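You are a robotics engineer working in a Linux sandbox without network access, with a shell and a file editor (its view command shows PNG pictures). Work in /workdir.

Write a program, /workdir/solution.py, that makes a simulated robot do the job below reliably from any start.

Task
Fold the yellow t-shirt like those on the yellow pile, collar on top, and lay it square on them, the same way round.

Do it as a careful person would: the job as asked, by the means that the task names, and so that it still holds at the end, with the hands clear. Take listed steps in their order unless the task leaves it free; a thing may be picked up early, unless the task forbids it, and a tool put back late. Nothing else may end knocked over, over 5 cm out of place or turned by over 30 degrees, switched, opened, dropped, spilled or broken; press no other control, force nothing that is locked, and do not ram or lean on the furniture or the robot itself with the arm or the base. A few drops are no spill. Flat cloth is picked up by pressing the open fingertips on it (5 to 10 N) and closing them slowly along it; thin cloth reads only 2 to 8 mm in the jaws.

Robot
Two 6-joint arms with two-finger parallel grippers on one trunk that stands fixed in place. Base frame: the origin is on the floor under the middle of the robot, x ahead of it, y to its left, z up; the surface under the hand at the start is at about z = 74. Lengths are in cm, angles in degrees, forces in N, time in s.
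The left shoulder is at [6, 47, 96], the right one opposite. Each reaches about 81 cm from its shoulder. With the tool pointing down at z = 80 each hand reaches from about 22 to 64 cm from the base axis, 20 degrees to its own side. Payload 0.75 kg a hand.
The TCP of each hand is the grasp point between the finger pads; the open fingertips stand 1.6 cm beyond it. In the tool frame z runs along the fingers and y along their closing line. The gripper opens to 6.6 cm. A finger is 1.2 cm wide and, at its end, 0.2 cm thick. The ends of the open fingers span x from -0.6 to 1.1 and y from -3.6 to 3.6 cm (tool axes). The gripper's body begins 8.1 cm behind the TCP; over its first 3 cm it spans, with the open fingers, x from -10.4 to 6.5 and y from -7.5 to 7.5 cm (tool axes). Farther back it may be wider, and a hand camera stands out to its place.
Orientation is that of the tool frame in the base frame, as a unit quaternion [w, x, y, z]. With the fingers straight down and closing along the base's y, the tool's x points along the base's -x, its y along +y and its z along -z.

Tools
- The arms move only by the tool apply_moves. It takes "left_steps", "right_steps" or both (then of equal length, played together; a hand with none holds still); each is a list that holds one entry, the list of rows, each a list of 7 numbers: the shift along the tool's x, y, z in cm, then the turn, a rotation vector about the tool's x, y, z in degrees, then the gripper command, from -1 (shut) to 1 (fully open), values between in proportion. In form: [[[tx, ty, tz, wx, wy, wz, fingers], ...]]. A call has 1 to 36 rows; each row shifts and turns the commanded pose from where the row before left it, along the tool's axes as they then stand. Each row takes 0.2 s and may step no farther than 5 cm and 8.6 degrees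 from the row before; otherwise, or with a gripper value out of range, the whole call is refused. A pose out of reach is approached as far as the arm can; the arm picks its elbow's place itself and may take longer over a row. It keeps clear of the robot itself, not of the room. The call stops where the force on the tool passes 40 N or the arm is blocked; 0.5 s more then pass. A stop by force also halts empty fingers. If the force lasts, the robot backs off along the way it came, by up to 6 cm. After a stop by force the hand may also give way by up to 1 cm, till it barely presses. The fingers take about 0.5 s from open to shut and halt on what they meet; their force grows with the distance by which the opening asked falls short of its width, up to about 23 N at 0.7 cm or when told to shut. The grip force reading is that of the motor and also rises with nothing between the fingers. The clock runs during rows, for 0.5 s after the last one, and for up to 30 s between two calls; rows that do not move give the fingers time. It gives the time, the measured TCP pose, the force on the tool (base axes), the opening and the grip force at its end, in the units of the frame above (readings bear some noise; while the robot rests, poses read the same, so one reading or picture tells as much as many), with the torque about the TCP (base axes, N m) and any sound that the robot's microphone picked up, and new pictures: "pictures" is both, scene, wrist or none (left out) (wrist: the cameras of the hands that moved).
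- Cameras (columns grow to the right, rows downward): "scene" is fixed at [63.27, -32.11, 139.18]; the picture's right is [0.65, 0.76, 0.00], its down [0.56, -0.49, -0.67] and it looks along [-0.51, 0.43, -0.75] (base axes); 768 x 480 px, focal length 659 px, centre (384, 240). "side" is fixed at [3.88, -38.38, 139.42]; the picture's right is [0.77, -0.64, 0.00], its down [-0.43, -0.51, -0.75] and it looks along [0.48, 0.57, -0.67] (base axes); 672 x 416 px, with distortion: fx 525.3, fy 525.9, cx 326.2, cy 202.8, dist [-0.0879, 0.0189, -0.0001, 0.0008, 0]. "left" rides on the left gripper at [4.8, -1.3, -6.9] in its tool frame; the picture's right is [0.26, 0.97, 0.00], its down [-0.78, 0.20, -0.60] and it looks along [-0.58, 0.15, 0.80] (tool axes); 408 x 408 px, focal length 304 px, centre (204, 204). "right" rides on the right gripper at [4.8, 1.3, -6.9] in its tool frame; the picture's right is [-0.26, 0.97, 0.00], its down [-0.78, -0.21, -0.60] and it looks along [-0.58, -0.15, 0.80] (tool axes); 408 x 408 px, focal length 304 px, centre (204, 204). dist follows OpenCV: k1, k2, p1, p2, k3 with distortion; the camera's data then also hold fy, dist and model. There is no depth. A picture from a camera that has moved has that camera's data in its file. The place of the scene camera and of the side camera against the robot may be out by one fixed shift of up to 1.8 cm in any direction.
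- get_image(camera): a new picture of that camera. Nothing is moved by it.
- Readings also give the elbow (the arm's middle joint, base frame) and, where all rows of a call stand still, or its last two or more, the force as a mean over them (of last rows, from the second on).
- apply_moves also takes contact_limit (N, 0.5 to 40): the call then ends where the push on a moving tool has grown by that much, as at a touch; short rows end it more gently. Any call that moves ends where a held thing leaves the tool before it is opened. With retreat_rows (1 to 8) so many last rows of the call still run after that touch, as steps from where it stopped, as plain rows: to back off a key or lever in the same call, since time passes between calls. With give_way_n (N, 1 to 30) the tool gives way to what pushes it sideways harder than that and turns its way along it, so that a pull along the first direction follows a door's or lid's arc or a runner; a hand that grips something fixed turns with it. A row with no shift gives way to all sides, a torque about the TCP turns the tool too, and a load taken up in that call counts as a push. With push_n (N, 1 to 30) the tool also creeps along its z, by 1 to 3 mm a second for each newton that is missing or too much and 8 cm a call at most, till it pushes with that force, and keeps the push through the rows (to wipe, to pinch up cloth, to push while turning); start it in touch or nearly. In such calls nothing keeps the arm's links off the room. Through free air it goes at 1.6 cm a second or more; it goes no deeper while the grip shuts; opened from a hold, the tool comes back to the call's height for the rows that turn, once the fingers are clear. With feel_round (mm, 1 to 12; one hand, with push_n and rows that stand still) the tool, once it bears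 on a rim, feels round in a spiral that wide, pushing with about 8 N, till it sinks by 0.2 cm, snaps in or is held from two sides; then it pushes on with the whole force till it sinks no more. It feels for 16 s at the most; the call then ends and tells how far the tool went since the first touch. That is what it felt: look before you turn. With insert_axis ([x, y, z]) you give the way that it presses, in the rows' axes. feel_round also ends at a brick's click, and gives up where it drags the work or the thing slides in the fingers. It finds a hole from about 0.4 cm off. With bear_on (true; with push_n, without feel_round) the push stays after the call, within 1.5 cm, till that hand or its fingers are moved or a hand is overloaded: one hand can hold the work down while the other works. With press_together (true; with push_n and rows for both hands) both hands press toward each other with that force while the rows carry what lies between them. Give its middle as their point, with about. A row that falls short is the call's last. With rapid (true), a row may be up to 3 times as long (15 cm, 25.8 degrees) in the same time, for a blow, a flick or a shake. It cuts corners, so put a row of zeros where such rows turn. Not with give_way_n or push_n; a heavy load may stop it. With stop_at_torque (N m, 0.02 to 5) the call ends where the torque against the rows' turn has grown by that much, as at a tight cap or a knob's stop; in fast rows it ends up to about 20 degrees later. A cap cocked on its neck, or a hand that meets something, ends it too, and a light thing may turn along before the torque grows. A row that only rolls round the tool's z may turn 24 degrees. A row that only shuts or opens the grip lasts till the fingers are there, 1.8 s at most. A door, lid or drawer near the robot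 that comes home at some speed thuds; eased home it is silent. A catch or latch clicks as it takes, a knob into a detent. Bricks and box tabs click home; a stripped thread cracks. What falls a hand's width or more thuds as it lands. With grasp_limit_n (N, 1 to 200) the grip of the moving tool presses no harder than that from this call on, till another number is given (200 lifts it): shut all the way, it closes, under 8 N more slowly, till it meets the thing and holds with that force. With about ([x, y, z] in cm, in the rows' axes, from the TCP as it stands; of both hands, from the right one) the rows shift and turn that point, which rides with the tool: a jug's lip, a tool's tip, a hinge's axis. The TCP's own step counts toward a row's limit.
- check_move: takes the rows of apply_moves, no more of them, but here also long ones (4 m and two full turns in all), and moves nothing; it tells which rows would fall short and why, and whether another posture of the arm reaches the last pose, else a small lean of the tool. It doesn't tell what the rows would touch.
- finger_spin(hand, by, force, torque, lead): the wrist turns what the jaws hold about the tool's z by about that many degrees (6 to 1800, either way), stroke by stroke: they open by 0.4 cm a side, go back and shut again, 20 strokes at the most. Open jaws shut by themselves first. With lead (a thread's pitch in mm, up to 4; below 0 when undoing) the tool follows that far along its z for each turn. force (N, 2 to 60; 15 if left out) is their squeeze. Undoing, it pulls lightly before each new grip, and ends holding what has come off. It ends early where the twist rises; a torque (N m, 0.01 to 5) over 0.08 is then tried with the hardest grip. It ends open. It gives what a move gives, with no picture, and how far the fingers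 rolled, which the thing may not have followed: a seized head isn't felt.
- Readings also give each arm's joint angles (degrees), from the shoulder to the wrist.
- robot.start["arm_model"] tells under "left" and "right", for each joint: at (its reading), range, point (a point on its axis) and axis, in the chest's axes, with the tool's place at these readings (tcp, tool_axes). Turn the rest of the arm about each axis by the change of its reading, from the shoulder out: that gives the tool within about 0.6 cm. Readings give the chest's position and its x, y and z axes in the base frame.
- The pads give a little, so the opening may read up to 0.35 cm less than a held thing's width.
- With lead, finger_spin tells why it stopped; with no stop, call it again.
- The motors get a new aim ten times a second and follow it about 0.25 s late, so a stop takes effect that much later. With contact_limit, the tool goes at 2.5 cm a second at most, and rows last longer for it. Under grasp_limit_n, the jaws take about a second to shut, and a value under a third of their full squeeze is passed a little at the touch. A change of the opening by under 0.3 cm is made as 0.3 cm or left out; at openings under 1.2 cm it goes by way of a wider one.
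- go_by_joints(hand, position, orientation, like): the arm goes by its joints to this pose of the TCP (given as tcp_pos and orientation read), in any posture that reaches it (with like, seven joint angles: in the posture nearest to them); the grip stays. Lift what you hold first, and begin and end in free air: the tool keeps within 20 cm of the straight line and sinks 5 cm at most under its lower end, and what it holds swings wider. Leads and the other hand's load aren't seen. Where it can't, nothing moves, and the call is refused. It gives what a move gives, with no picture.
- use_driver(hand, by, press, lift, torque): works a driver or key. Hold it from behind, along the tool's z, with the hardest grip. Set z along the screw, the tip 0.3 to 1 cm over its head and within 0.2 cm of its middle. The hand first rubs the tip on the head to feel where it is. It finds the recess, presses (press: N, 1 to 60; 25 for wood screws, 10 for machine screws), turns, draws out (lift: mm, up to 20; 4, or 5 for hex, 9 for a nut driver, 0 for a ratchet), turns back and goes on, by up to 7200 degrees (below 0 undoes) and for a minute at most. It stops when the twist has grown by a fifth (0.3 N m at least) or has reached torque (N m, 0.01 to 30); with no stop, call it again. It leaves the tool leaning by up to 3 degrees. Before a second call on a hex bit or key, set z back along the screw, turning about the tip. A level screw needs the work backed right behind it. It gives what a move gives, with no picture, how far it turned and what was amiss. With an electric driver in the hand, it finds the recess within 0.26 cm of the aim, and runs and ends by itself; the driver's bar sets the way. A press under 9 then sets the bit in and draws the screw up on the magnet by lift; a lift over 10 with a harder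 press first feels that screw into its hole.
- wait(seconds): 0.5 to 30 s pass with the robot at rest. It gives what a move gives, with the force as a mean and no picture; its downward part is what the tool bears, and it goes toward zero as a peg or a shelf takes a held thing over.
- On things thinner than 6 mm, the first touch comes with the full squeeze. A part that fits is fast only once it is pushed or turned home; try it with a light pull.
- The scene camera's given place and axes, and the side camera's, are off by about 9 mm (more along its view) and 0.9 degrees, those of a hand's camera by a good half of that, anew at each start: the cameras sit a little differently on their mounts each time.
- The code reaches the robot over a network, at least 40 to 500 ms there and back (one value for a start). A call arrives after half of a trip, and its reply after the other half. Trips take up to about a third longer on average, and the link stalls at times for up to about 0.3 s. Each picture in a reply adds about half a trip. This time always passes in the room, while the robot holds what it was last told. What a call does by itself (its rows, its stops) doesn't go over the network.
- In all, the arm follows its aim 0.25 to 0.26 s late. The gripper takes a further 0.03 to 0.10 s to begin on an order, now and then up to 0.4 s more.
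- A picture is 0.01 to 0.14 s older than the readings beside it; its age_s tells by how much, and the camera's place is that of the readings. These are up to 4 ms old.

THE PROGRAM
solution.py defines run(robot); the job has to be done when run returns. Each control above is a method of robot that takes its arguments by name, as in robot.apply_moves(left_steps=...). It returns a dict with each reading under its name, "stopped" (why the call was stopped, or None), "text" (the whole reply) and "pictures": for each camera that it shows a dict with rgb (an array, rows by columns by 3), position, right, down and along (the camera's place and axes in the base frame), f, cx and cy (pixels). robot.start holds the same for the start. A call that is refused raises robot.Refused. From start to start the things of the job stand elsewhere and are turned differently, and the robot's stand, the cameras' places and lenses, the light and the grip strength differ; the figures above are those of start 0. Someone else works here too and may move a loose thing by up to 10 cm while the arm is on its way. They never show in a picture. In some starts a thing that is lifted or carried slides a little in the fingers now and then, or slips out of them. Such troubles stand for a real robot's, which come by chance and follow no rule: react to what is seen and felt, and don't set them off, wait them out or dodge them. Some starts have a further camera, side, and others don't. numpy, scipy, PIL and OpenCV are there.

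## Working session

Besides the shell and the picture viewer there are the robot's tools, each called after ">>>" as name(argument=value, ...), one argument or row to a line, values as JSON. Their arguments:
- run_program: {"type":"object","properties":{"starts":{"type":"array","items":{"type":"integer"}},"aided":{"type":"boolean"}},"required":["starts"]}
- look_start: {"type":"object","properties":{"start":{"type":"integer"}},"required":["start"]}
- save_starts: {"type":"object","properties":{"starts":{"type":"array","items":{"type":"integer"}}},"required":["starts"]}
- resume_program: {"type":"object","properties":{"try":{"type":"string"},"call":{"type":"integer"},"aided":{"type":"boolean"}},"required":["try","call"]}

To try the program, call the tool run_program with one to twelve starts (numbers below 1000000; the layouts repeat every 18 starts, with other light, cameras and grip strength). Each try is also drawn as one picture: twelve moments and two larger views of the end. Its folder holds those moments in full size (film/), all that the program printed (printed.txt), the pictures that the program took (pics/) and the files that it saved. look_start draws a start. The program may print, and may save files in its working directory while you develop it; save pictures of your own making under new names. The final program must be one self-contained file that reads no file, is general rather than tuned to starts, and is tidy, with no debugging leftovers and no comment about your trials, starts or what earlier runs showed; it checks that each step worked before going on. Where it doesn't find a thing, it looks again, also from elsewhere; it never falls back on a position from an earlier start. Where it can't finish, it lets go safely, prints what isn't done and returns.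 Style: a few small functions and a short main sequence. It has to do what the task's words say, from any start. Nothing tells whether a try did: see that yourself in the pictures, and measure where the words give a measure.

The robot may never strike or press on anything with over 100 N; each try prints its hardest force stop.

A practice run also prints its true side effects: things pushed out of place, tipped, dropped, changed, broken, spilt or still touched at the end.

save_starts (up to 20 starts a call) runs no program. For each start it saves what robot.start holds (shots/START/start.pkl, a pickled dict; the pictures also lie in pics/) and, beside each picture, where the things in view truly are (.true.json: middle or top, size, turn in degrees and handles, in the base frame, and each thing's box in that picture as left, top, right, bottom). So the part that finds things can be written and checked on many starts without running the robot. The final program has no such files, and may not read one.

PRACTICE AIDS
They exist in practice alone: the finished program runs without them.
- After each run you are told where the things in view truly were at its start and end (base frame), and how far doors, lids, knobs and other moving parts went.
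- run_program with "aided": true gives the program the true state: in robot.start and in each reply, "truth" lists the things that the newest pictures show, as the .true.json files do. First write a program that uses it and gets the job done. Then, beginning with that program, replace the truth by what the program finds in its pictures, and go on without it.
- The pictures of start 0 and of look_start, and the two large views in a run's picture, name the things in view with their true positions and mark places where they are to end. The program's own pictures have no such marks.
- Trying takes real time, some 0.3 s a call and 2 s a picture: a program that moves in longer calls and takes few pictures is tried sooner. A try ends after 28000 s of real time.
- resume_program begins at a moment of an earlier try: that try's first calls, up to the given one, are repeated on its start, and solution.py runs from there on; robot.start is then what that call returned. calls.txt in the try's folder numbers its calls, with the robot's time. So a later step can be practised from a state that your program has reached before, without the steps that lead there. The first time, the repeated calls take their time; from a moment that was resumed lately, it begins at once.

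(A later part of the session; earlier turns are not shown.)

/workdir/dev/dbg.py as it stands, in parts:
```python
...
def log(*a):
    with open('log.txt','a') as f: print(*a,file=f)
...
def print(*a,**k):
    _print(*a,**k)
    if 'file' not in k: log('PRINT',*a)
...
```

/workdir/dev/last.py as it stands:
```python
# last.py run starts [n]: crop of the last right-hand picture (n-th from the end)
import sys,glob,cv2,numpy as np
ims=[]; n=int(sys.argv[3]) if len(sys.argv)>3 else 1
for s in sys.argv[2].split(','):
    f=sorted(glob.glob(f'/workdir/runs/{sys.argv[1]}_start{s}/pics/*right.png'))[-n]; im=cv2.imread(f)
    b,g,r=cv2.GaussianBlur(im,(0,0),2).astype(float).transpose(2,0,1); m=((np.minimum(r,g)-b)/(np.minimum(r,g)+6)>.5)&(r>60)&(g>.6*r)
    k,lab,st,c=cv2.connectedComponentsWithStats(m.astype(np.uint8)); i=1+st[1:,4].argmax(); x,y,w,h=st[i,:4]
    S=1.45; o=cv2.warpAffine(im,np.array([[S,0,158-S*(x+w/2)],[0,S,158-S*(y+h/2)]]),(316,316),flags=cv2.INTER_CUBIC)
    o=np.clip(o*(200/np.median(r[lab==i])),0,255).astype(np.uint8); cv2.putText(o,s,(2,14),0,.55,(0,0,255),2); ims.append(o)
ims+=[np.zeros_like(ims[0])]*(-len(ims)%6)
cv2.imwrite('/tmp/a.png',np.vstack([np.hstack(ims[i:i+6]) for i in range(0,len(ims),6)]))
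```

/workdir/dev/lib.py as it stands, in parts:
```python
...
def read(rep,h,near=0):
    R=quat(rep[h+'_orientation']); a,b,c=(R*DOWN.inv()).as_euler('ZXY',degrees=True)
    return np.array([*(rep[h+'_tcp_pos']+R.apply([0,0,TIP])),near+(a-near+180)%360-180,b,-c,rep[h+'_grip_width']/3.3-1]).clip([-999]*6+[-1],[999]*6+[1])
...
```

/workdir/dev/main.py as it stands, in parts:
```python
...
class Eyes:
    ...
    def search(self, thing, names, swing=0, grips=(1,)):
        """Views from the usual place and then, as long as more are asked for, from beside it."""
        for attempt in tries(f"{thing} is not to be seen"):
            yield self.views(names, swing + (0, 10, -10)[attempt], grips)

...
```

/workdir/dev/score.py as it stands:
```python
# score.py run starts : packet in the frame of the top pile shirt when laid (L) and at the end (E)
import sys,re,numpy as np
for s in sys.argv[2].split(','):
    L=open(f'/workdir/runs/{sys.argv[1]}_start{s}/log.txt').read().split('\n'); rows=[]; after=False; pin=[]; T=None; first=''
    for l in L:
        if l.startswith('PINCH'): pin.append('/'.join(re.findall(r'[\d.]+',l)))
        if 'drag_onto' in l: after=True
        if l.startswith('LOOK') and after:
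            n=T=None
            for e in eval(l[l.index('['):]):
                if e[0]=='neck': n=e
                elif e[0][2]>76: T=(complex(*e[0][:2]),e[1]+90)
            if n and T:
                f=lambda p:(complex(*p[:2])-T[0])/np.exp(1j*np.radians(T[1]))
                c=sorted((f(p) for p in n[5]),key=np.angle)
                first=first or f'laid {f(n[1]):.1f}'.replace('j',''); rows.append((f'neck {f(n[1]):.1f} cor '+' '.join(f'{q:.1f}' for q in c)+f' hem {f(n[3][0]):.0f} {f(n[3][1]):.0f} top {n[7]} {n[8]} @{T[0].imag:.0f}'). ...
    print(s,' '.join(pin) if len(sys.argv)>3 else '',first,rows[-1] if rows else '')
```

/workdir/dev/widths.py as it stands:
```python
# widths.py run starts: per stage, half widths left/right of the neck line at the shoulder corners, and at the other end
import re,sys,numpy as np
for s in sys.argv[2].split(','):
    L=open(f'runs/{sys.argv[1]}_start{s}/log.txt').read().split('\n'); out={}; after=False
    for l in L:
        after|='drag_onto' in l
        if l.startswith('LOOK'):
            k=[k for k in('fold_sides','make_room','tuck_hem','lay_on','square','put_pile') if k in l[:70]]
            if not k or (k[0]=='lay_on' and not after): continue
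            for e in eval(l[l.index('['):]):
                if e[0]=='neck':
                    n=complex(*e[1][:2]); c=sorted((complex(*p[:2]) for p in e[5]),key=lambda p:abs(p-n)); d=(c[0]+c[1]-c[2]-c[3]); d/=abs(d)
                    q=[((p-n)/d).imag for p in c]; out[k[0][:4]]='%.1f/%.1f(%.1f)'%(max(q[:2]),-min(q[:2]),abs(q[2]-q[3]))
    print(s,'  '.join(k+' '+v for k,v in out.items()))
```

>>> run_program(
  starts=[108,111,112,113,115,116,117,118,120,122,123,125],
  aided=true,
)

```text
start 108: the program ran to its end; ended at 352 s after 132 calls; force stops 0; side effects: none; picture: runs/035_start108/film.png
truly, at the start (base frame, cm): yellow t-shirt middle [42.2, -7.2, 74.2], its own corners (two of the hem, then the upper outer ends) [[66.1, -22.8, 74.2], [64.6, 10.4, 74.2], [29.6, 17.4, 74.3], [31.9, -33.0, 74.3]], the middle of its top edge [21.9, -8.2, 74.2], 100% lying open; letter cube middle [26.1, 32.8, 75.6], turned -86.0 degrees; round bead middle [30.5, 35.2, 75.7], turned -74.0 degrees; beadable pen middle [40.8, 40.0, 83.0], turned -90.0 degrees; letter cube middle [26.1, 37.6, 75.6], turned -90.0 degrees; end ball middle [30.5, 40.0, 75.7], turned -90.0 degrees; pin board middle [28.3, 40.0, 74.7], turned -90.0 degrees; letter cube middle [26.1, 42.4, 75.6], turned -94.0 degrees; folded yellow t-shirt middle [37.2, -45.5, 77.1], turned -57.0 degrees; round bead middle [30.5, 44.8, 75.7], turned -82.0 degrees; folded yellow t-shirt middle [37.5, -46.6, 75.0], turned -59.0 degrees; letter cube middle [26.1, 47.2, 75.6], turned -98.0 degrees
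truly, at the end (base frame, cm): yellow t-shirt middle [36.9, -45.3, 79.5], its own corners (two of the hem, then the upper outer ends) [[35.9, -40.0, 79.1], [43.1, -46.4, 79.6], [40.9, -39.0, 79.5], [44.6, -43.9, 78.6]], the middle of its top edge [48.1, -41.0, 78.2], 30% lying open; folded yellow t-shirt middle [37.4, -45.5, 77.1], turned -63.0 degrees; letter cube middle [26.1, 32.8, 75.6], turned -86.0 degrees; beadable pen middle [40.8, 40.0, 83.0], turned -90.0 degrees; round bead middle [30.5, 35.2, 75.7], turned -74.0 degrees; folded yellow t-shirt middle [37.7, -44.7, 75.0], turned -64.0 degrees; letter cube middle [26.1, 37.6, 75.6], turned -90.0 degrees; end ball middle [30.5, 40.0, 75.7], turned -90.0 degrees; letter cube middle [26.1, 42.4, 75.6], turned -94.0 degrees; pin board middle [28.3, 40.0, 74.7], turned -90.0 degrees

start 111: the program ran to its end; ended at 376 s after 151 calls; force stops 0; side effects: none; picture: runs/035_start111/film.png
truly, at the start (base frame, cm): yellow t-shirt middle [41.7, -3.0, 74.2], its own corners (two of the hem, then the upper outer ends) [[65.7, -18.5, 74.2], [63.9, 14.8, 74.2], [28.9, 21.6, 74.3], [31.5, -28.8, 74.3]], the middle of its top edge [21.4, -4.1, 74.2], 100% lying open; letter cube middle [26.1, 32.8, 75.6], turned -86.0 degrees; folded yellow t-shirt middle [44.6, -45.1, 77.1], turned -113.0 degrees; round bead middle [30.5, 35.2, 75.7], turned -74.0 degrees; folded yellow t-shirt middle [44.0, -45.3, 75.0], turned -115.0 degrees; letter cube middle [26.1, 37.6, 75.6], turned -90.0 degrees; beadable pen middle [40.8, 40.0, 83.0], turned -90.0 degrees; end ball middle [30.5, 40.0, 75.7], turned -90.0 degrees; pin board middle [28.3, 40.0, 74.7], turned -90.0 degrees
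truly, at the end (base frame, cm): yellow t-shirt middle [41.6, -44.9, 79.4], its own corners (two of the hem, then the upper outer ends) [[50.8, -42.3, 79.0], [47.4, -47.9, 79.0], [47.1, -41.5, 79.4], [45.5, -49.6, 80.1]], the middle of its top edge [53.4, -46.2, 78.3], 28% lying open; letter cube middle [26.1, 32.8, 75.6], turned -86.0 degrees; beadable pen middle [40.8, 40.0, 83.0], turned -90.0 degrees; round bead middle [30.5, 35.2, 75.7], turned -74.0 degrees; letter cube middle [26.1, 37.6, 75.6], turned -90.0 degrees; folded yellow t-shirt middle [44.8, -45.6, 77.1], turned -99.0 degrees; end ball middle [30.5, 40.0, 75.7], turned -90.0 degrees; letter cube middle [26.1, 42.4, 75.6], turned -94.0 degrees; pin board middle [28.3, 40.0, 74.7], turned -90.0 degrees

start 112: the program ran to its end; ended at 461 s after 189 calls; force stops 0; side effects: none; picture: runs/035_start112/film.png
truly, at the start (base frame, cm): yellow t-shirt middle [46.7, -8.0, 74.2], its own corners (two of the hem, then the upper outer ends) [[70.7, -23.5, 74.2], [68.9, 9.8, 74.2], [33.9, 16.6, 74.3], [36.5, -33.8, 74.3]], the middle of its top edge [26.4, -9.1, 74.2], 100% lying open; letter cube middle [31.1, 27.8, 75.6], turned -86.0 degrees; round bead middle [35.5, 30.2, 75.7], turned -74.0 degrees; letter cube middle [31.1, 32.6, 75.6], turned -90.0 degrees; folded yellow t-shirt middle [57.5, -51.8, 77.1], turned -117.0 degrees; beadable pen middle [45.8, 35.0, 83.0], turned -90.0 degrees; end ball middle [35.5, 35.0, 75.7], turned -90.0 degrees; folded yellow t-shirt middle [56.9, -52.0, 75.0], turned -119.0 degrees; pin board middle [33.3, 35.0, 74.7], turned -90.0 degrees; letter cube middle [31.1, 37.4, 75.6], turned -94.0 degrees; round bead middle [35.5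, 39.8, 75.7], turned -82.0 degrees; letter cube middle [31.1, 42.2, 75.6], turned -98.0 degrees
truly, at the end (base frame, cm): yellow t-shirt middle [55.9, -51.4, 79.5], its own corners (two of the hem, then the upper outer ends) [[62.8, -46.9, 80.0], [62.2, -54.9, 79.5], [62.1, -50.0, 79.8], [59.9, -50.4, 80.6]], the middle of its top edge [66.1, -56.5, 78.3], 28% lying open; letter cube middle [31.1, 27.8, 75.6], turned -86.0 degrees; letter cube middle [31.1, 32.6, 75.6], turned -90.0 degrees; round bead middle [35.5, 30.2, 75.7], turned -74.0 degrees; beadable pen middle [45.8, 35.0, 83.0], turned -90.0 degrees; end ball middle [35.5, 35.0, 75.7], turned -90.0 degrees; letter cube middle [31.1, 37.4, 75.6], turned -94.0 degrees; pin board middle [33.3, 35.0, 74.7], turned -90.0 degrees; round bead middle [35.5, 39.8, 75.7], turned -82.0 degrees

start 113: the program ran to its end; ended at 382 s after 148 calls; force stops 0; side effects: none; picture: runs/035_start113/film.png
truly, at the start (base frame, cm): yellow t-shirt middle [41.7, 2.0, 74.2], its own corners (two of the hem, then the upper outer ends) [[65.7, -13.4, 74.2], [63.9, 19.8, 74.2], [28.9, 26.6, 74.3], [31.5, -23.8, 74.3]], the middle of its top edge [21.4, 0.9, 74.2], 100% lying open; letter cube middle [26.1, 37.8, 75.6], turned -86.0 degrees; round bead middle [30.5, 40.2, 75.7], turned -74.0 degrees; beadable pen middle [40.8, 45.0, 83.0], turned -90.0 degrees; letter cube middle [26.1, 42.6, 75.6], turned -90.0 degrees; end ball middle [30.5, 45.0, 75.7], turned -90.0 degrees; pin board middle [28.3, 45.0, 74.7], turned -90.0 degrees; letter cube middle [26.1, 47.4, 75.6], turned -94.0 degrees; round bead middle [30.5, 49.8, 75.7], turned -82.0 degrees; letter cube middle [26.1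, 52.2, 75.6], turned -98.0 degrees
truly, at the end (base frame, cm): yellow t-shirt middle [35.5, -43.4, 79.3], its own corners (two of the hem, then the upper outer ends) [[45.7, -41.8, 78.9], [40.5, -49.5, 79.0], [41.4, -42.9, 79.0], [37.7, -44.4, 79.9]], the middle of its top edge [46.1, -49.0, 78.3], 30% lying open; folded yellow t-shirt middle [37.1, -43.2, 77.1], turned -113.0 degrees; folded yellow t-shirt middle [37.0, -42.2, 75.0], turned -117.0 degrees; letter cube middle [26.1, 37.8, 75.6], turned -86.0 degrees; round bead middle [30.5, 40.2, 75.7], turned -74.0 degrees; beadable pen middle [40.8, 45.0, 83.0], turned -90.0 degrees

start 115: the program ran to its end; ended at 323 s after 130 calls; force stops 0; side effects: none; picture: runs/035_start115/film.png
truly, at the start (base frame, cm): yellow t-shirt middle [41.7, 2.0, 74.2], its own corners (two of the hem, then the upper outer ends) [[65.7, -13.5, 74.2], [63.9, 19.8, 74.2], [28.9, 26.6, 74.3], [31.5, -23.8, 74.3]], the middle of its top edge [21.4, 0.9, 74.2], 100% lying open; letter cube middle [26.1, 37.8, 75.6], turned -86.0 degrees; round bead middle [30.5, 40.2, 75.7], turned -74.0 degrees; beadable pen middle [40.8, 45.0, 83.0], turned -90.0 degrees; letter cube middle [26.1, 42.6, 75.6], turned -90.0 degrees; end ball middle [30.5, 45.0, 75.7], turned -90.0 degrees; folded yellow t-shirt middle [46.0, -45.0, 77.1], turned -71.0 degrees; pin board middle [28.3, 45.0, 74.7], turned -90.0 degrees; letter cube middle [26.1, 47.4, 75.6], turned -94.0 degrees; folded yellow t-shirt middle [46.2, -45.5, 75.0], turned -74.0 degrees; round bead middle [30.5, 49.8, 75.7], turned -82.0 degrees
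truly, at the end (base frame, cm): yellow t-shirt middle [44.7, -45.4, 79.2], its own corners (two of the hem, then the upper outer ends) [[48.9, -32.6, 77.9], [51.1, -49.0, 79.9], [47.3, -39.7, 79.1], [50.7, -46.5, 79.0]], the middle of its top edge [55.7, -41.3, 78.3], 31% lying open; folded yellow t-shirt middle [45.9, -45.9, 77.1], turned -69.0 degrees; letter cube middle [26.1, 37.8, 75.6], turned -86.0 degrees; folded yellow t-shirt middle [45.4, -45.0, 75.0], turned -71.0 degrees; round bead middle [30.5, 40.2, 75.7], turned -74.0 degrees; beadable pen middle [40.8, 45.0, 83.0], turned -90.0 degrees; letter cube middle [26.1, 42.6, 75.6], turned -90.0 degrees

start 116: the program ran to its end; ended at 414 s after 154 calls; force stops 0; side effects: none; picture: runs/035_start116/film.png
truly, at the start (base frame, cm): yellow t-shirt middle [41.7, 2.0, 74.2], its own corners (two of the hem, then the upper outer ends) [[65.7, -13.5, 74.2], [63.9, 19.8, 74.2], [28.9, 26.6, 74.3], [31.5, -23.8, 74.3]], the middle of its top edge [21.4, 0.9, 74.2], 100% lying open; letter cube middle [26.1, 37.8, 75.6], turned -86.0 degrees; pin board middle [28.3, 45.0, 74.7], turned -90.0 degrees; folded yellow t-shirt middle [39.8, -42.4, 77.1], turned -120.0 degrees; folded yellow t-shirt middle [39.1, -42.6, 75.0], turned -122.0 degrees
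truly, at the end (base frame, cm): yellow t-shirt middle [36.6, -41.0, 79.7], its own corners (two of the hem, then the upper outer ends) [[33.3, -35.3, 80.3], [36.3, -42.4, 79.1], [43.9, -40.0, 78.6], [37.9, -48.8, 79.5]], the middle of its top edge [47.9, -46.0, 78.3], 28% lying open; folded yellow t-shirt middle [38.4, -41.8, 77.1], turned -114.0 degrees; letter cube middle [26.1, 37.8, 75.6], turned -86.0 degrees; folded yellow t-shirt middle [38.6, -41.0, 75.0], turned -118.0 degrees

start 117: the program ran to its end; ended at 391 s after 149 calls; force stops 0; side effects: none; picture: runs/035_start117/film.png
truly, at the start (base frame, cm): yellow t-shirt middle [41.7, 2.0, 74.2], its own corners (two of the hem, then the upper outer ends) [[65.7, -13.4, 74.2], [63.9, 19.8, 74.2], [28.9, 26.6, 74.3], [31.5, -23.8, 74.3]], the middle of its top edge [21.4, 0.9, 74.2], 100% lying open; letter cube middle [26.1, 37.8, 75.6], turned -86.0 degrees; round bead middle [30.5, 40.2, 75.7], turned -74.0 degrees; beadable pen middle [40.8, 45.0, 83.0], turned -90.0 degrees; letter cube middle [26.1, 42.6, 75.6], turned -90.0 degrees; end ball middle [30.5, 45.0, 75.7], turned -90.0 degrees; pin board middle [28.3, 45.0, 74.7], turned -90.0 degrees; letter cube middle [26.1, 47.4, 75.6], turned -94.0 degrees
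truly, at the end (base frame, cm): yellow t-shirt middle [41.6, -42.2, 79.8], its own corners (two of the hem, then the upper outer ends) [[36.4, -37.9, 80.2], [42.3, -46.2, 80.3], [47.1, -44.0, 78.9], [44.4, -46.2, 80.9]], the middle of its top edge [52.9, -46.1, 78.3], 28% lying open; folded yellow t-shirt middle [42.9, -42.5, 77.1], turned -114.0 degrees; letter cube middle [26.1, 37.8, 75.6], turned -86.0 degrees; round bead middle [30.5, 40.2, 75.7], turned -74.0 degrees; beadable pen middle [40.8, 45.0, 83.0], turned -90.0 degrees; folded yellow t-shirt middle [43.2, -41.6, 75.0], turned -113.0 degrees; letter cube middle [26.1, 42.6, 75.6], turned -90.0 degrees

start 118: the program ran to its end; ended at 329 s after 131 calls; force stops 0; side effects: none; picture: runs/035_start118/film.png
truly, at the start (base frame, cm): yellow t-shirt middle [41.7, 2.0, 74.2], its own corners (two of the hem, then the upper outer ends) [[65.7, -13.5, 74.2], [63.9, 19.8, 74.2], [28.9, 26.6, 74.3], [31.5, -23.8, 74.3]], the middle of its top edge [21.4, 0.9, 74.2], 100% lying open; letter cube middle [26.1, 37.8, 75.6], turned -86.0 degrees; round bead middle [30.5, 40.2, 75.7], turned -74.0 degrees; beadable pen middle [40.8, 45.0, 83.0], turned -90.0 degrees; letter cube middle [26.1, 42.6, 75.6], turned -90.0 degrees; folded yellow t-shirt middle [37.8, -45.2, 77.1], turned -109.0 degrees; end ball middle [30.5, 45.0, 75.7], turned -90.0 degrees; folded yellow t-shirt middle [37.3, -45.8, 75.0], turned -111.0 degrees; pin board middle [28.3, 45.0, 74.7], turned -90.0 degrees
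truly, at the end (base frame, cm): yellow t-shirt middle [36.2, -43.9, 79.7], its own corners (two of the hem, then the upper outer ends) [[30.7, -38.8, 80.9], [37.4, -47.8, 79.3], [42.4, -42.1, 78.6], [41.2, -43.1, 80.0]], the middle of its top edge [49.2, -46.8, 78.3], 29% lying open; folded yellow t-shirt middle [37.6, -45.1, 77.1], turned -101.0 degrees; folded yellow t-shirt middle [37.5, -44.8, 75.0], turned -105.0 degrees; letter cube middle [26.1, 37.8, 75.6], turned -86.0 degrees; round bead middle [30.5, 40.2, 75.7], turned -74.0 degrees; beadable pen middle [40.8, 45.0, 83.0], turned -90.0 degrees

start 120: the program ran to its end; ended at 315 s after 128 calls; force stops 0; side effects: none; picture: runs/035_start120/film.png
truly, at the start (base frame, cm): yellow t-shirt middle [41.7, 2.0, 74.2], its own corners (two of the hem, then the upper outer ends) [[65.7, -13.5, 74.2], [63.9, 19.8, 74.2], [28.9, 26.6, 74.3], [31.5, -23.8, 74.3]], the middle of its top edge [21.4, 0.9, 74.2], 100% lying open; folded yellow t-shirt middle [41.6, -41.2, 77.1], turned -82.0 degrees; letter cube middle [26.1, 37.8, 75.6], turned -86.0 degrees; round bead middle [30.5, 40.2, 75.7], turned -74.0 degrees; folded yellow t-shirt middle [41.8, -41.4, 75.0], turned -84.0 degrees; beadable pen middle [40.8, 45.0, 83.0], turned -90.0 degrees; letter cube middle [26.1, 42.6, 75.6], turned -90.0 degrees; end ball middle [30.5, 45.0, 75.7], turned -90.0 degrees; pin board middle [28.3, 45.0, 74.7], turned -90.0 degrees
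truly, at the end (base frame, cm): yellow t-shirt middle [39.3, -41.7, 79.5], its own corners (two of the hem, then the upper outer ends) [[45.3, -38.8, 78.8], [44.6, -41.6, 79.0], [44.4, -40.4, 80.0], [41.5, -37.0, 80.5]], the middle of its top edge [51.8, -39.1, 78.3], 28% lying open; folded yellow t-shirt middle [42.4, -41.1, 77.1], turned -77.0 degrees; letter cube middle [26.1, 37.8, 75.6], turned -86.0 degrees; folded yellow t-shirt middle [42.3, -40.5, 75.0], turned -79.0 degrees; round bead middle [30.5, 40.2, 75.7], turned -74.0 degrees; beadable pen middle [40.8, 45.0, 83.0], turned -90.0 degrees

start 122: the program ran to its end; ended at 336 s after 126 calls; force stops 0; side effects: none; picture: runs/035_start122/film.png
truly, at the start (base frame, cm): yellow t-shirt middle [41.7, 2.0, 74.2], its own corners (two of the hem, then the upper outer ends) [[65.7, -13.5, 74.2], [63.9, 19.8, 74.2], [28.9, 26.6, 74.3], [31.5, -23.8, 74.3]], the middle of its top edge [21.4, 0.9, 74.2], 100% lying open; folded yellow t-shirt middle [37.1, -38.7, 77.1], turned -88.0 degrees; letter cube middle [26.1, 37.8, 75.6], turned -86.0 degrees; folded yellow t-shirt middle [37.0, -39.5, 75.0], turned -91.0 degrees; round bead middle [30.5, 40.2, 75.7], turned -74.0 degrees; beadable pen middle [40.8, 45.0, 83.0], turned -90.0 degrees; letter cube middle [26.1, 42.6, 75.6], turned -90.0 degrees; end ball middle [30.5, 45.0, 75.7], turned -90.0 degrees; pin board middle [28.3, 45.0, 74.7], turned -90.0 degrees
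truly, at the end (base frame, cm): yellow t-shirt middle [36.2, -38.3, 79.4], its own corners (two of the hem, then the upper outer ends) [[42.5, -32.8, 79.1], [39.7, -40.4, 78.8], [41.0, -31.8, 79.8], [42.0, -42.5, 79.0]], the middle of its top edge [48.5, -37.8, 78.3], 29% lying open; folded yellow t-shirt middle [38.2, -39.7, 77.1], turned -88.0 degrees; folded yellow t-shirt middle [37.7, -38.5, 75.0], turned -91.0 degrees; letter cube middle [26.1, 37.8, 75.6], turned -86.0 degrees; round bead middle [30.5, 40.2, 75.7], turned -74.0 degrees; beadable pen middle [40.8, 45.0, 83.0], turned -90.0 degrees; letter cube middle [26.1, 42.6, 75.6], turned -90.0 degrees

start 123: the program ran to its end; ended at 380 s after 153 calls; force stops 0; side effects: none; picture: runs/035_start123/film.png
truly, at the start (base frame, cm): yellow t-shirt middle [41.7, 2.0, 74.2], its own corners (two of the hem, then the upper outer ends) [[65.7, -13.5, 74.2], [63.9, 19.8, 74.2], [28.9, 26.6, 74.3], [31.5, -23.8, 74.3]], the middle of its top edge [21.4, 0.9, 74.2], 100% lying open; letter cube middle [26.1, 37.8, 75.6], turned -86.0 degrees; round bead middle [30.5, 40.2, 75.7], turned -74.0 degrees; beadable pen middle [40.8, 45.0, 83.0], turned -90.0 degrees; letter cube middle [26.1, 42.6, 75.6], turned -90.0 degrees; end ball middle [30.5, 45.0, 75.7], turned -90.0 degrees; folded yellow t-shirt middle [51.7, -41.7, 77.1], turned -113.0 degrees; pin board middle [28.3, 45.0, 74.7], turned -90.0 degrees; folded yellow t-shirt middle [51.1, -41.9, 75.0], turned -115.0 degrees
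truly, at the end (base frame, cm): yellow t-shirt middle [50.0, -41.3, 79.5], its own corners (two of the hem, then the upper outer ends) [[59.5, -43.5, 78.7], [56.7, -47.0, 79.0], [55.8, -38.4, 79.7], [52.0, -40.7, 80.6]], the middle of its top edge [60.8, -44.5, 78.3], 27% lying open; letter cube middle [26.1, 37.8, 75.6], turned -86.0 degrees; round bead middle [30.5, 40.2, 75.7], turned -74.0 degrees; beadable pen middle [40.8, 45.0, 83.0], turned -90.0 degrees; letter cube middle [26.1, 42.6, 75.6], turned -90.0 degrees

start 125: the program ran to its end; ended at 360 s after 140 calls; force stops 0; side effects: none; picture: runs/035_start125/film.png
truly, at the start (base frame, cm): yellow t-shirt middle [41.7, -3.0, 74.2], its own corners (two of the hem, then the upper outer ends) [[65.7, -18.5, 74.2], [63.9, 14.8, 74.2], [28.9, 21.6, 74.3], [31.5, -28.8, 74.3]], the middle of its top edge [21.4, -4.1, 74.2], 100% lying open; folded yellow t-shirt middle [36.3, -45.0, 77.1], turned -118.0 degrees; folded yellow t-shirt middle [35.6, -45.2, 75.0], turned -120.0 degrees; letter cube middle [26.1, 32.8, 75.6], turned -86.0 degrees; round bead middle [30.5, 35.2, 75.7], turned -74.0 degrees; letter cube middle [26.1, 37.6, 75.6], turned -90.0 degrees; beadable pen middle [40.8, 40.0, 83.0], turned -90.0 degrees
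truly, at the end (base frame, cm): yellow t-shirt middle [34.8, -43.6, 79.4], its own corners (two of the hem, then the upper outer ends) [[42.9, -40.4, 79.3], [40.6, -47.7, 79.3], [39.8, -42.7, 79.5], [40.7, -42.3, 79.4]], the middle of its top edge [45.8, -49.6, 78.3], 30% lying open; folded yellow t-shirt middle [36.2, -45.5, 77.1], turned -111.0 degrees; letter cube middle [26.1, 32.8, 75.6], turned -86.0 degrees; beadable pen middle [40.8, 40.0, 83.0], turned -90.0 degrees; round bead middle [30.5, 35.2, 75.7], turned -74.0 degrees; folded yellow t-shirt middle [36.3, -44.0, 75.0], turned -113.0 degrees; letter cube middle [26.1, 37.6, 75.6], turned -90.0 degrees; end ball middle [30.5, 40.0, 75.7], turned -90.0 degrees
```

```bash
cd /workdir && S=108,111,112,113,115,116,117,118,120,122,123,125; python3 dev/score.py 035 $S 1; python3 dev/widths.py 035 $S; grep -H "ERR\|PRINT\|CRASH" runs/035_*/log.txt | cut -c1-220; python3 dev/last.py 035 $S
```

```text
108 0.34/0.65 0.34/0.31 0.43/0.65 0.47/0.68 laid 11.7-0.5 neck 11.6-0.8 cor -11.0-7.9 11.0-9.4 8.8+10.7 -10.5+8.6 hem 1+6 5-3 top 82.2 0.3 @-46
111 0.3/0.36 0.29/0.34 0.7/1.12 0.69/0.82 0.61/0.69 laid 8.8+1.5 neck 8.6+0.8 cor -13.5-8.4 8.5-8.2 8.0+8.9 -13.4+8.0 hem 5+4 3-2 top 81.6 0.28 @-46
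112 0.32/0.36 0.24/0.19 0.42 0.77/0.71 0.71/0.58 laid 10.0-1.0 neck 9.9-1.9 cor -11.8-7.3 8.0-10.6 9.7+9.0 -10.6+8.9 hem 4+7 6-1 top 82.0 0.28 @-30
113 0.32/0.38 0.29/0.36 0.63/0.71 0.65/0.44 laid 10.5-1.0 neck 10.6-1.8 cor -12.0-9.2 8.9-11.3 10.3+7.2 -10.2+8.9 hem 7+5 6-4 top 81.4 0.3 @-43
115 0.32/0.32 0.32/0.58 0.51/0.72 0.42/0.61 laid 10.6+1.1 neck 10.8+0.8 cor -10.6-8.9 9.9-8.9 9.1+10.6 -11.2+9.6 hem 8+11 4-5 top 81.6 0.31 @-46
116 0.33/0.59 0.33/0.22 0.51 0.73/0.75 0.77/0.78 laid 10.1+0.8 neck 10.4+0.0 cor -11.6-7.8 9.2-10.4 10.0+8.1 -11.2+8.6 hem -7+4 -2-1 top 82.2 0.28 @-42
117 0.32/0.32 0.3/0.35 0.43/0.38 0.78/0.51 laid 10.5+1.7 neck 10.6+0.8 cor -10.0-9.5 10.0-10.1 8.9+9.8 -10.1+8.0 hem -8+2 1-4 top 82.7 0.28 @-42
118 0.32/0.35 0.27/0.35 0.73/0.73 0.76/0.41 laid 11.5+1.6 neck 11.7+0.5 cor -10.9-7.8 10.9-9.3 9.6+9.8 -11.5+8.6 hem -8+5 0-3 top 83.0 0.29 @-45
120 0.31/0.36 0.31/0.24 0.74/0.73 0.72/0.73 laid 9.7-0.0 neck 9.6-0.2 cor -14.0-7.3 9.7-7.9 8.7+8.6 -13.4+7.5 hem 3+2 2-1 top 82.1 0.28 @-41
122 0.6/0.62 0.6/0.53 0.82/0.74 0.72/0.79 laid 10.1+1.8 neck 10.4+1.5 cor -11.6-7.9 10.3-7.3 8.3+11.3 -13.0+8.4 hem 5+7 1-1 top 81.7 0.29 @-40
123 0.35/0.42 0.36/0.66 0.78/0.7 0.72/0.75 laid 9.8+1.8 neck 9.8+1.3 cor -11.4-8.0 9.3-8.5 9.1+9.3 -11.4+8.3 hem 8+2 7-2 top 81.5 0.27 @-40
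125 0.31/0.27 0.31/0.58 0.71/0.68 1.29/1.26 0.61/0.54 laid 10.4+0.4 neck 10.4-0.4 cor -11.8-7.7 9.4-9.4 9.1+10.3 -12.1+9.4 hem 4+7 5-0 top 81.7 0.3 @-46
108 fold 5.4/8.7(14.5)  make 7.5/8.6(15.4)  tuck 7.6/8.6(14.5)  lay_ 10.6/8.6(16.5)  put_ 11.5/8.6(16.5)
111 fold 7.7/8.8(16.1)  make 8.0/8.8(16.8)  tuck 8.0/8.7(16.3)  lay_ 8.2/8.8(16.5)  put_ 8.1/8.9(16.4)
112 fold 7.6/8.0(17.2)  make 7.9/8.3(17.5)  tuck 7.8/8.3(16.0)  lay_ 10.7/8.8(16.1)  put_ 10.6/8.8(16.3)
113 fold 8.0/8.5(16.0)  make 8.1/8.7(16.5)  tuck 8.1/8.8(16.9)  lay_ 8.9/9.6(18.2)  put_ 9.0/9.6(18.2)
115 fold 7.9/9.6(19.2)  make 7.9/9.6(19.8)  tuck 7.9/9.5(19.3)  lay_ 10.0/9.7(18.1)  put_ 9.9/9.7(18.5)
116 fold 7.7/9.7(15.8)  make 7.9/9.7(16.4)  tuck 7.8/9.6(15.1)  lay_ 8.0/10.3(16.6)  put_ 8.0/10.4(16.4)
117 fold 8.0/9.5(15.7)  make 7.9/9.5(16.6)  tuck 7.9/9.5(14.9)  lay_ 9.5/10.5(17.6)  put_ 9.0/10.9(17.5)
118 fold 7.1/8.6(16.5)  make 7.1/8.9(16.8)  tuck 7.0/8.7(16.7)  lay_ 9.7/9.7(16.4)  put_ 9.3/9.8(16.4)
120 fold 7.6/7.6(15.2)  make 7.9/7.8(15.7)  tuck 7.7/7.6(15.4)  lay_ 8.8/7.7(14.9)  put_ 8.8/7.7(14.8)
122 fold 7.8/8.7(17.0)  make 7.9/8.8(17.7)  tuck 7.9/8.8(16.5)  lay_ 9.7/8.8(16.4)  put_ 9.9/8.8(16.3)
123 fold 5.3/9.5(15.1)  make 6.8/9.7(16.0)  tuck 6.8/9.7(15.9)  lay_ 8.1/9.8(16.3)  put_ 8.0/9.9(16.3)
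125 fold 7.9/8.5(17.3)  make 8.0/8.9(17.9)  tuck 7.8/8.7(15.5)  lay_ 10.6/9.0(16.7)  put_ 10.7/9.0(17.1)
runs/035_start111/log.txt: 47 take/pinch/shut_on t=136 l [ 47.6   5.6  75.3 -86.7  -1.3  32.   -1. ] off [ 0.2 -0.1  0.   0.3  0.2  0.4] F [-2.3  1.   2.5] w 0.7 ERR stopped in row 9 (right hand): the held thing left the
runs/035_start111/log.txt: 47 take/pinch/shut_on t=136 r [47.  -5.5 75.4 86.2  4.2 31.7 -1. ] off [ 0.4  0.2  0.  -0.2 -0.6  0.5] F [ 0.6 -0.7  2.4] w 1.12 ERR stopped in row 9 (right hand): the held thing left the tool;
runs/035_start125/log.txt: 93 take/pinch/shut_on t=240 l [ 56.    5.6  75.2 -69.2  -2.1  31.9  -1. ] off [ 0.3 -0.2  0.2  0.1  0.5  0.6] F [-2.9  2.   3. ] w 1.29 ERR stopped in row 8 (right hand): the held thing left th
runs/035_start125/log.txt: 93 take/pinch/shut_on t=240 r [56.3 -5.1 75.3 68.1  0.7 33.3 -1. ] off [ 0.3  0.2  0.1 -0.3 -0.1  0.9] F [-1.1 -0.8  2.8] w 1.26 ERR stopped in row 8 (right hand): the held thing left the tool;
```

View /tmp/a.png

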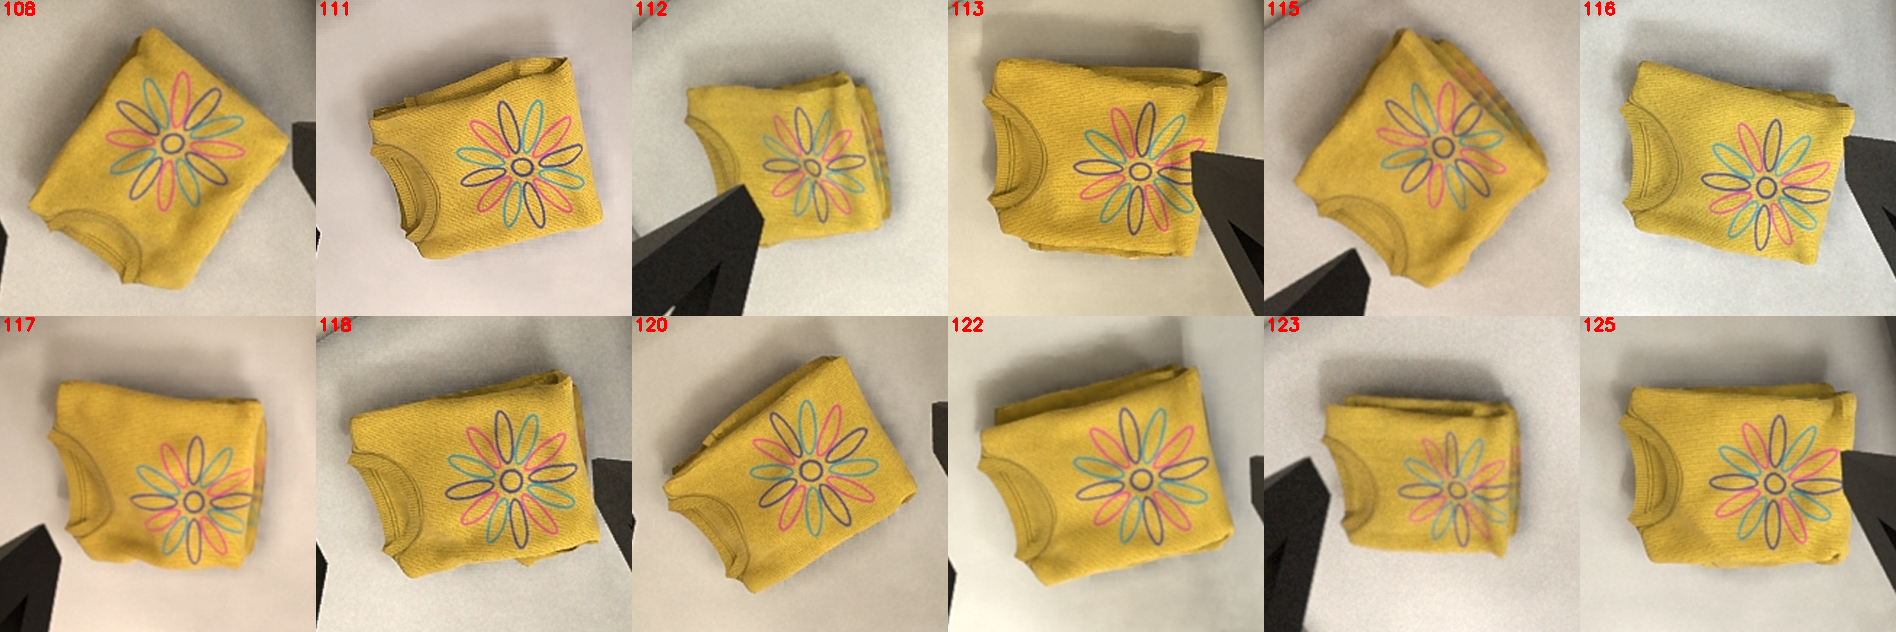

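```bash
cd /workdir && ls runs/035_start115/film; cat dev/pick.py | head -40; python3 -c "
import cv2; print(cv2.imread('runs/035_start115/film.png').shape)"
```

```text
00_0s.png
01_25s.png
02_47s.png
03_66s.png
04_86s.png
05_106s.png
06_129s.png
07_162s.png
08_192s.png
09_226s.png
10_272s.png
11_323s.png
# pick.py run starts tag[,tag] [width]: ortho looks chosen by stage. tags: spin f1 f2 turn shove tuck dock laid end
import sys,glob,re,cv2,os,numpy as np
run,starts,tags=sys.argv[1],sys.argv[2].split(','),sys.argv[3].split(','); W=int(sys.argv[4]) if len(sys.argv)>4 else 1900
if os.path.exists('/tmp/a.png'): os.remove('/tmp/a.png')
BOX=dict(spin=(18,73,-26,28),f1=(28,74,-24,28),f2=(30,58,-24,27),turn=(22,74,-14,14),shove=(32,85,-13,13),tuck=(40,85,-13,13),dock=(30,84,-13,13),laid=(16,48,-16,16))
ims=[]
for s in starts:
    d=f'/workdir/runs/{run}_start{s}'; L=open(d+'/log.txt').read().split('\n')
    looks=[(int(m[1]),m[2]) for m in (re.match(r'LOOK (\d+) call \d+ (\S+)',l) for l in L) if m]
    for t in tags:
        key,i=dict(spin=('crosswise',-1),f1=('fold_sides',0),f2=('fold_sides',-1),turn=('collar_away',-1),shove=('make_room',-1),tuck=('tuck_hem',-1),dock=('lay_on',0),laid=('lay_on',-1),end=('',-1))[t]
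        try: n=[k for k,c in looks if key in c][i]
        except IndexError: continue
        im=cv2.imread(f'{d}/L{n:02d}.png')
        if t=='end':
            p=complex(re.findall(r'PILE [\d.]+ ([\d.]+[+-][\d.]+j)',' '.join(L))[-1]); b=(p.real-17,p.real+17,p.imag-17,p.imag+17)
        else: b=BOX[t]
        o=cv2.warpAffine(im,np.array([[1,0,-(34-b[3])*5],[0,1,-(86-b[1])*5]],float),(int((b[3]-b[2])*5),int((b[1]-b[0])*5)))
        if t in('laid','end'): o=cv2.resize(o,None,fx=1.45,fy=1.45,interpolation=cv2.INTER_CUBIC)
        if t=='f2': o=np.ascontiguousarray(np.rot90(o,-1))
        cv2.putText(o,f'{s} {t}',(2,12),0,.45,(0,0,200),1); ims.append(o)
H=max(i.shape[0] for i in ims); rows=[[]]
for i in ims:
    if sum(j.shape[1] for j in rows[-1])+i.shape[1]>W: rows.append([])
    rows[-1].append(np.pad(i,((0,H-i.shape[0]),(0,0),(0,0))))
rows=[np.hstack(r) for r in rows]; w=max(r.shape[1] for r in rows)
cv2.imwrite('/tmp/a.png',np.vstack([np.pad(r,((0,0),(0,w-r.shape[1]),(0,0))) for r in rows]))
(1000, 1280, 3)
```

View /workdir/runs/035_start115/film.png

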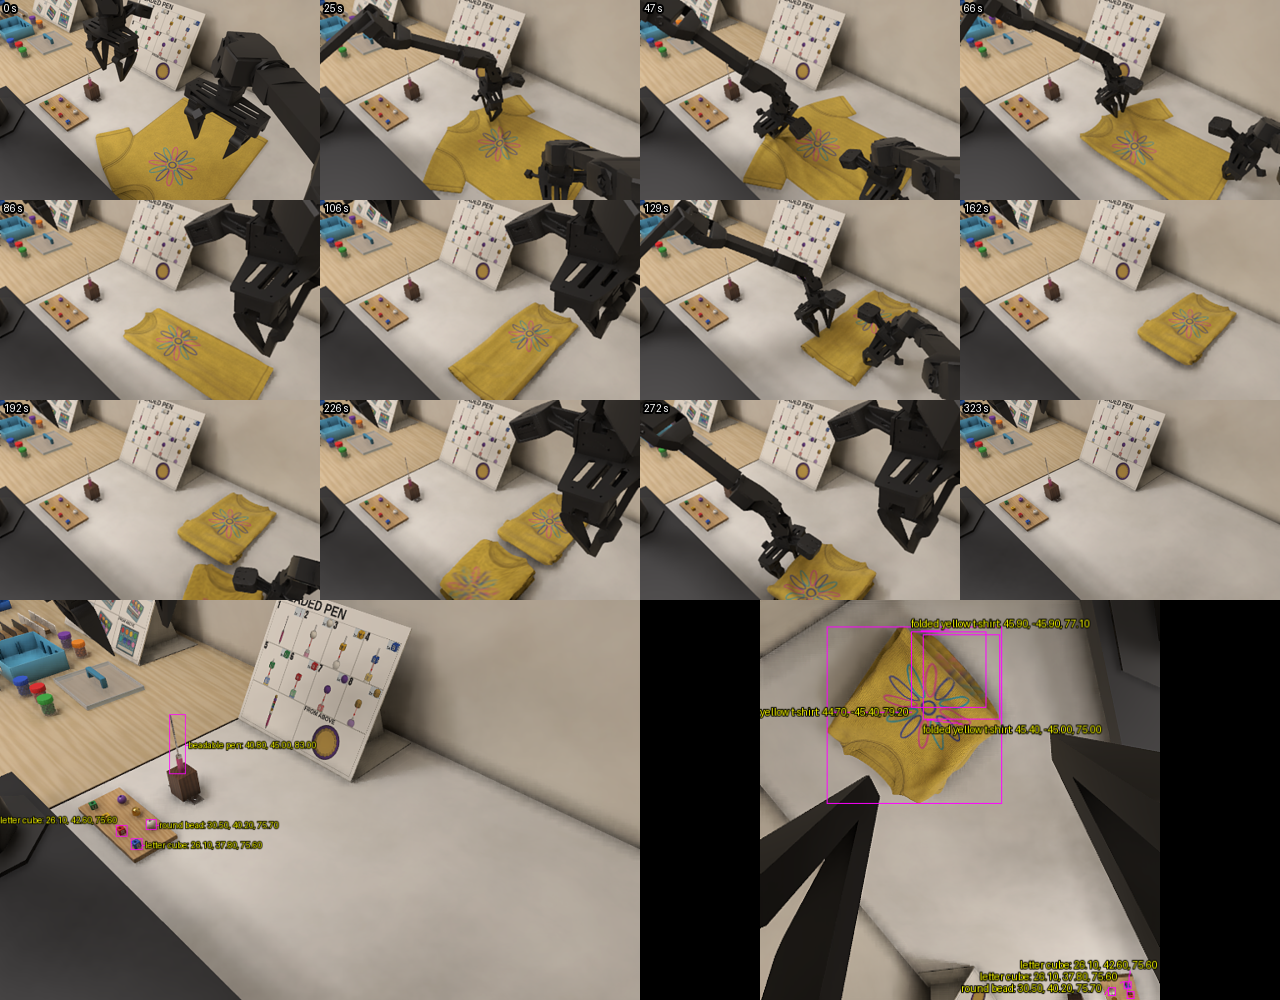

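```bash
cd /workdir && cat > dev/rolled.py <<'E'
# hem corners after the tuck (u from the neck, v left) against where they end up
import re,glob,sys,numpy as np
np.set_printoptions(precision=1,suppress=True,linewidth=200)
def arr(s): return [np.array(x.split(),float) for x in re.findall(r'\[([^\]]*)\]',s)]
C=lambda p:complex(*p[:2]); U=lambda a:np.exp(1j*np.radians(a)); R=[]
for run in sys.argv[1].split(','):
  for f in sorted(glob.glob(f'/workdir/runs/{run}_start*/log.txt'),key=lambda f:int(re.search(r'start(\d+)',f)[1])):
    L=open(f).read().split('\n'); i=[k for k,l in enumerate(L) if 'drag_onto' in l]
    if not i: continue
    def neck(ls): return [n for l in ls if l.startswith('LOOK') for n in eval(l[l.index('['):]) if n[0]=='neck']
    a=neck([l for l in L[:i[0]] if 'tuck_hem' in l])[-1]; b=neck(L[i[0]:])[0]; a0=neck([l for l in L if 'make_room' in l])[-1]
    S=[l for l in L[:i[0]] if l.startswith('STRIP')][-1].split(); d=U(float(S[2])); P=[l for l in L[:i[0]] if l.startswith('PILE')][-1].split()
    g=lambda p,a=a:(lambda q:(-q.real,q.imag))((C(p)-C(a[1]))/d); pin=[arr(l) for l in L[:i[0]] if 'shut_on' in l][-2:]; u=np.mean([g(p[0][:6]+p[1])[0] for p in pin])
    cs=sorted(g(p) for p in a[5]); e=lambda p:((C(p)-C(b[1]))/U(float(P[3]))).real
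    R.append((int(run),int(re.search(r'start(\d+)',f)[1]),*g(a0[3][0],a0),*g(a[3][0]),a[3][0][2],*g(a[3][1]),a[3][1][2],cs[2][0]/2+cs[3][0]/2,a[7],u,float(S[4]),e(b[3][0]),e(b[3][1]),b[7]))
R=np.array(R); print('run start | pre u v | L: u v z | R: u v z | tuckfold top pinch L | end L R top'); print(R[R[:,-3].argsort()])
E
python3 dev/rolled.py 033,034,035
```

```text
run start | pre u v | L: u v z | R: u v z | tuckfold top pinch L | end L R top
[[ 35.  118.   42.3  -0.7  22.    2.8  74.3  21.5  -4.1  74.5  31.1  77.   21.8  30.2 -19.5 -11.2  82.7]
 [ 35.  117.   41.6   0.3  20.    1.6  74.4  22.3  -6.4  74.5  31.   77.4  20.6  30.  -18.3  -9.7  82.5]
 [ 34.  102.   38.5   2.8  19.3   2.   74.2  21.5  -0.4  74.1  27.6  78.9  20.9  27.  -17.5 -16.2  82.6]
 [ 35.  116.   42.3   0.6  22.6   1.4  74.1  24.   -3.5  74.4  31.5  77.4  21.1  30.1 -17.5 -11.8  82.2]
 [ 34.   96.   42.8   1.1  21.4   3.3  74.3  23.3  -5.9  74.4  31.6  77.6  19.5  29.8 -17.4  -4.6  82.4]
 [ 33.   82.   41.8   0.4  22.9   0.4  74.3  24.2  -4.5  74.3  31.8  77.   20.5  29.3 -16.2  -4.4  82.5]
 [ 33.   79.   41.2   3.8  23.    6.2  74.5  22.3  -3.   74.1  30.9  77.5  21.5  30.  -12.1 -19.2  82.2]
 [ 33.   84.   39.3   4.4  19.    2.8  74.1  21.7  -1.9  74.4  27.5  78.3  22.4  26.8 -10.6 -18.6  82. ]
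 [ 35.  108.   41.4   0.4  22.2   2.3  74.1  25.1  -5.   74.2  30.9  78.2  20.8  30.2 -10.4  -6.9  81.7]
 [ 34.   94.   41.5   0.9  22.5   1.5  74.3  25.2  -4.2  74.6  31.7  77.5  21.2  30.3  -9.8  -7.3  81.7]
 [ 33.   81.   41.7   1.7  22.1   1.6  74.1  22.5  -6.9  74.3  31.4  77.   20.6  30.   -7.7  -5.7  81.8]
 [ 34.   91.   41.   -2.   24.9  -1.6  75.2  25.8  -4.5  75.1  31.8  77.6  20.7  30.   -6.4  -6.1  81.7]
 [ 33.   80.   41.8   1.2  22.3   1.2  74.2  23.9  -3.6  74.7  31.7  77.   20.6  29.8  -6.4  -7.4  81.7]
 [ 35.  120.   41.6   1.8  26.3   2.4  74.2  27.2  -0.2  75.1  33.   77.2  20.9  32.5  -6.3  -7.6  82.1]
 [ 35.  125.   42.2   1.8  24.7   3.9  74.1  25.1  -3.9  74.4  31.6  77.7  20.8  30.   -6.2  -5.4  81.6]
 [ 34.  103.   41.1   0.6  23.6   1.8  74.3  25.5  -2.9  74.4  32.4  77.1  20.6  32.   -6.2  -4.   81.7]
 [ 35.  112.   42.1   2.7  22.6   3.   74.2  23.5  -3.1  74.5  31.8  77.   20.5  30.1  -5.9  -4.1  81.9]
 [ 33.   89.   41.8  -2.8  25.2   1.9  74.1  25.7  -1.4  74.3  32.3  77.7  21.5  29.5  -5.8  -7.8  81.7]
 [ 35.  122.   42.3   1.3  24.2   3.3  74.2  24.   -2.7  74.4  32.6  77.3  21.6  31.3  -5.5  -8.7  81.5]
 [ 34.   90.   41.3  -0.5  24.5   3.7  74.4  24.9  -2.2  74.4  32.6  77.3  21.1  29.8  -4.9  -6.7  82. ]
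 [ 34.   98.   41.3   2.7  32.8   2.7  74.1  26.8  -2.8  74.4  33.8  78.4  21.9  29.1  -4.9  -9.1  81.6]
 [ 33.   77.   41.6   1.3  25.4   2.   74.4  25.9  -2.3  74.5  32.3  77.5  21.4  30.1  -4.8  -9.1  81.7]
 [ 33.   75.   39.   -1.7  31.9   2.5  74.1  32.9  -0.   74.4  34.1  77.9  21.   30.9  -4.6  -6.9  83.6]
 [ 34.   93.   41.2   1.9  27.5   3.7  74.2  26.8  -1.   74.7  33.4  77.5  21.1  30.1  -4.2  -6.4  82. ]
 [ 33.   73.   40.8   4.1  23.6   3.3  74.3  27.1  -3.6  74.2  32.6  78.2  20.8  31.9  -4.1  -8.3  81.6]
 [ 35.  113.   41.8   3.7  28.5   3.6  74.4  24.7  -3.8  74.3  32.4  78.7  21.1  28.3  -3.6  -4.8  81.4]
 [ 33.   87.   41.3  -1.5  25.7   2.   74.2  25.4  -3.1  74.5  32.6  77.3  20.8  30.2  -3.6  -5.   81.6]
 [ 33.   72.   41.4   0.7  32.3   6.1  74.1  29.4   1.3  74.4  32.8  78.6  21.   30.3  -3.5  -6.7  82.9]
 [ 34.  106.   41.8   0.   23.4   1.8  74.2  23.1  -4.9  74.3  31.1  78.   21.3  29.3  -3.5  -5.4  82.2]
 [ 35.  111.   42.5   2.4  25.4   2.4  74.3  27.1  -2.9  74.3  32.9  77.4  20.2  32.1  -3.1  -5.7  81.6]
 [ 33.   76.   41.8  -0.4  24.    1.6  74.1  24.   -4.4  74.5  32.3  77.4  20.3  31.5  -3.1  -5.6  81.5]
 [ 35.  115.   41.2   3.2  22.8   7.8  74.2  23.3  -5.2  74.5  31.3  77.4  21.5  30.8  -3.   -7.   81.8]
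 [ 34.   92.   42.   -0.4  25.    2.9  74.2  24.3  -3.3  74.4  32.5  77.5  20.5  31.8  -2.4  -8.4  81.8]
 [ 34.  101.   41.6   0.5  22.8   2.1  74.5  22.4  -5.6  74.6  31.5  77.   20.   31.   -1.6  -6.2  81.8]
 [ 35.  123.   42.5  -1.7  23.1   0.7  74.2  24.   -3.8  74.4  31.8  77.4  20.3  29.3  -1.6  -2.9  81.5]]
```

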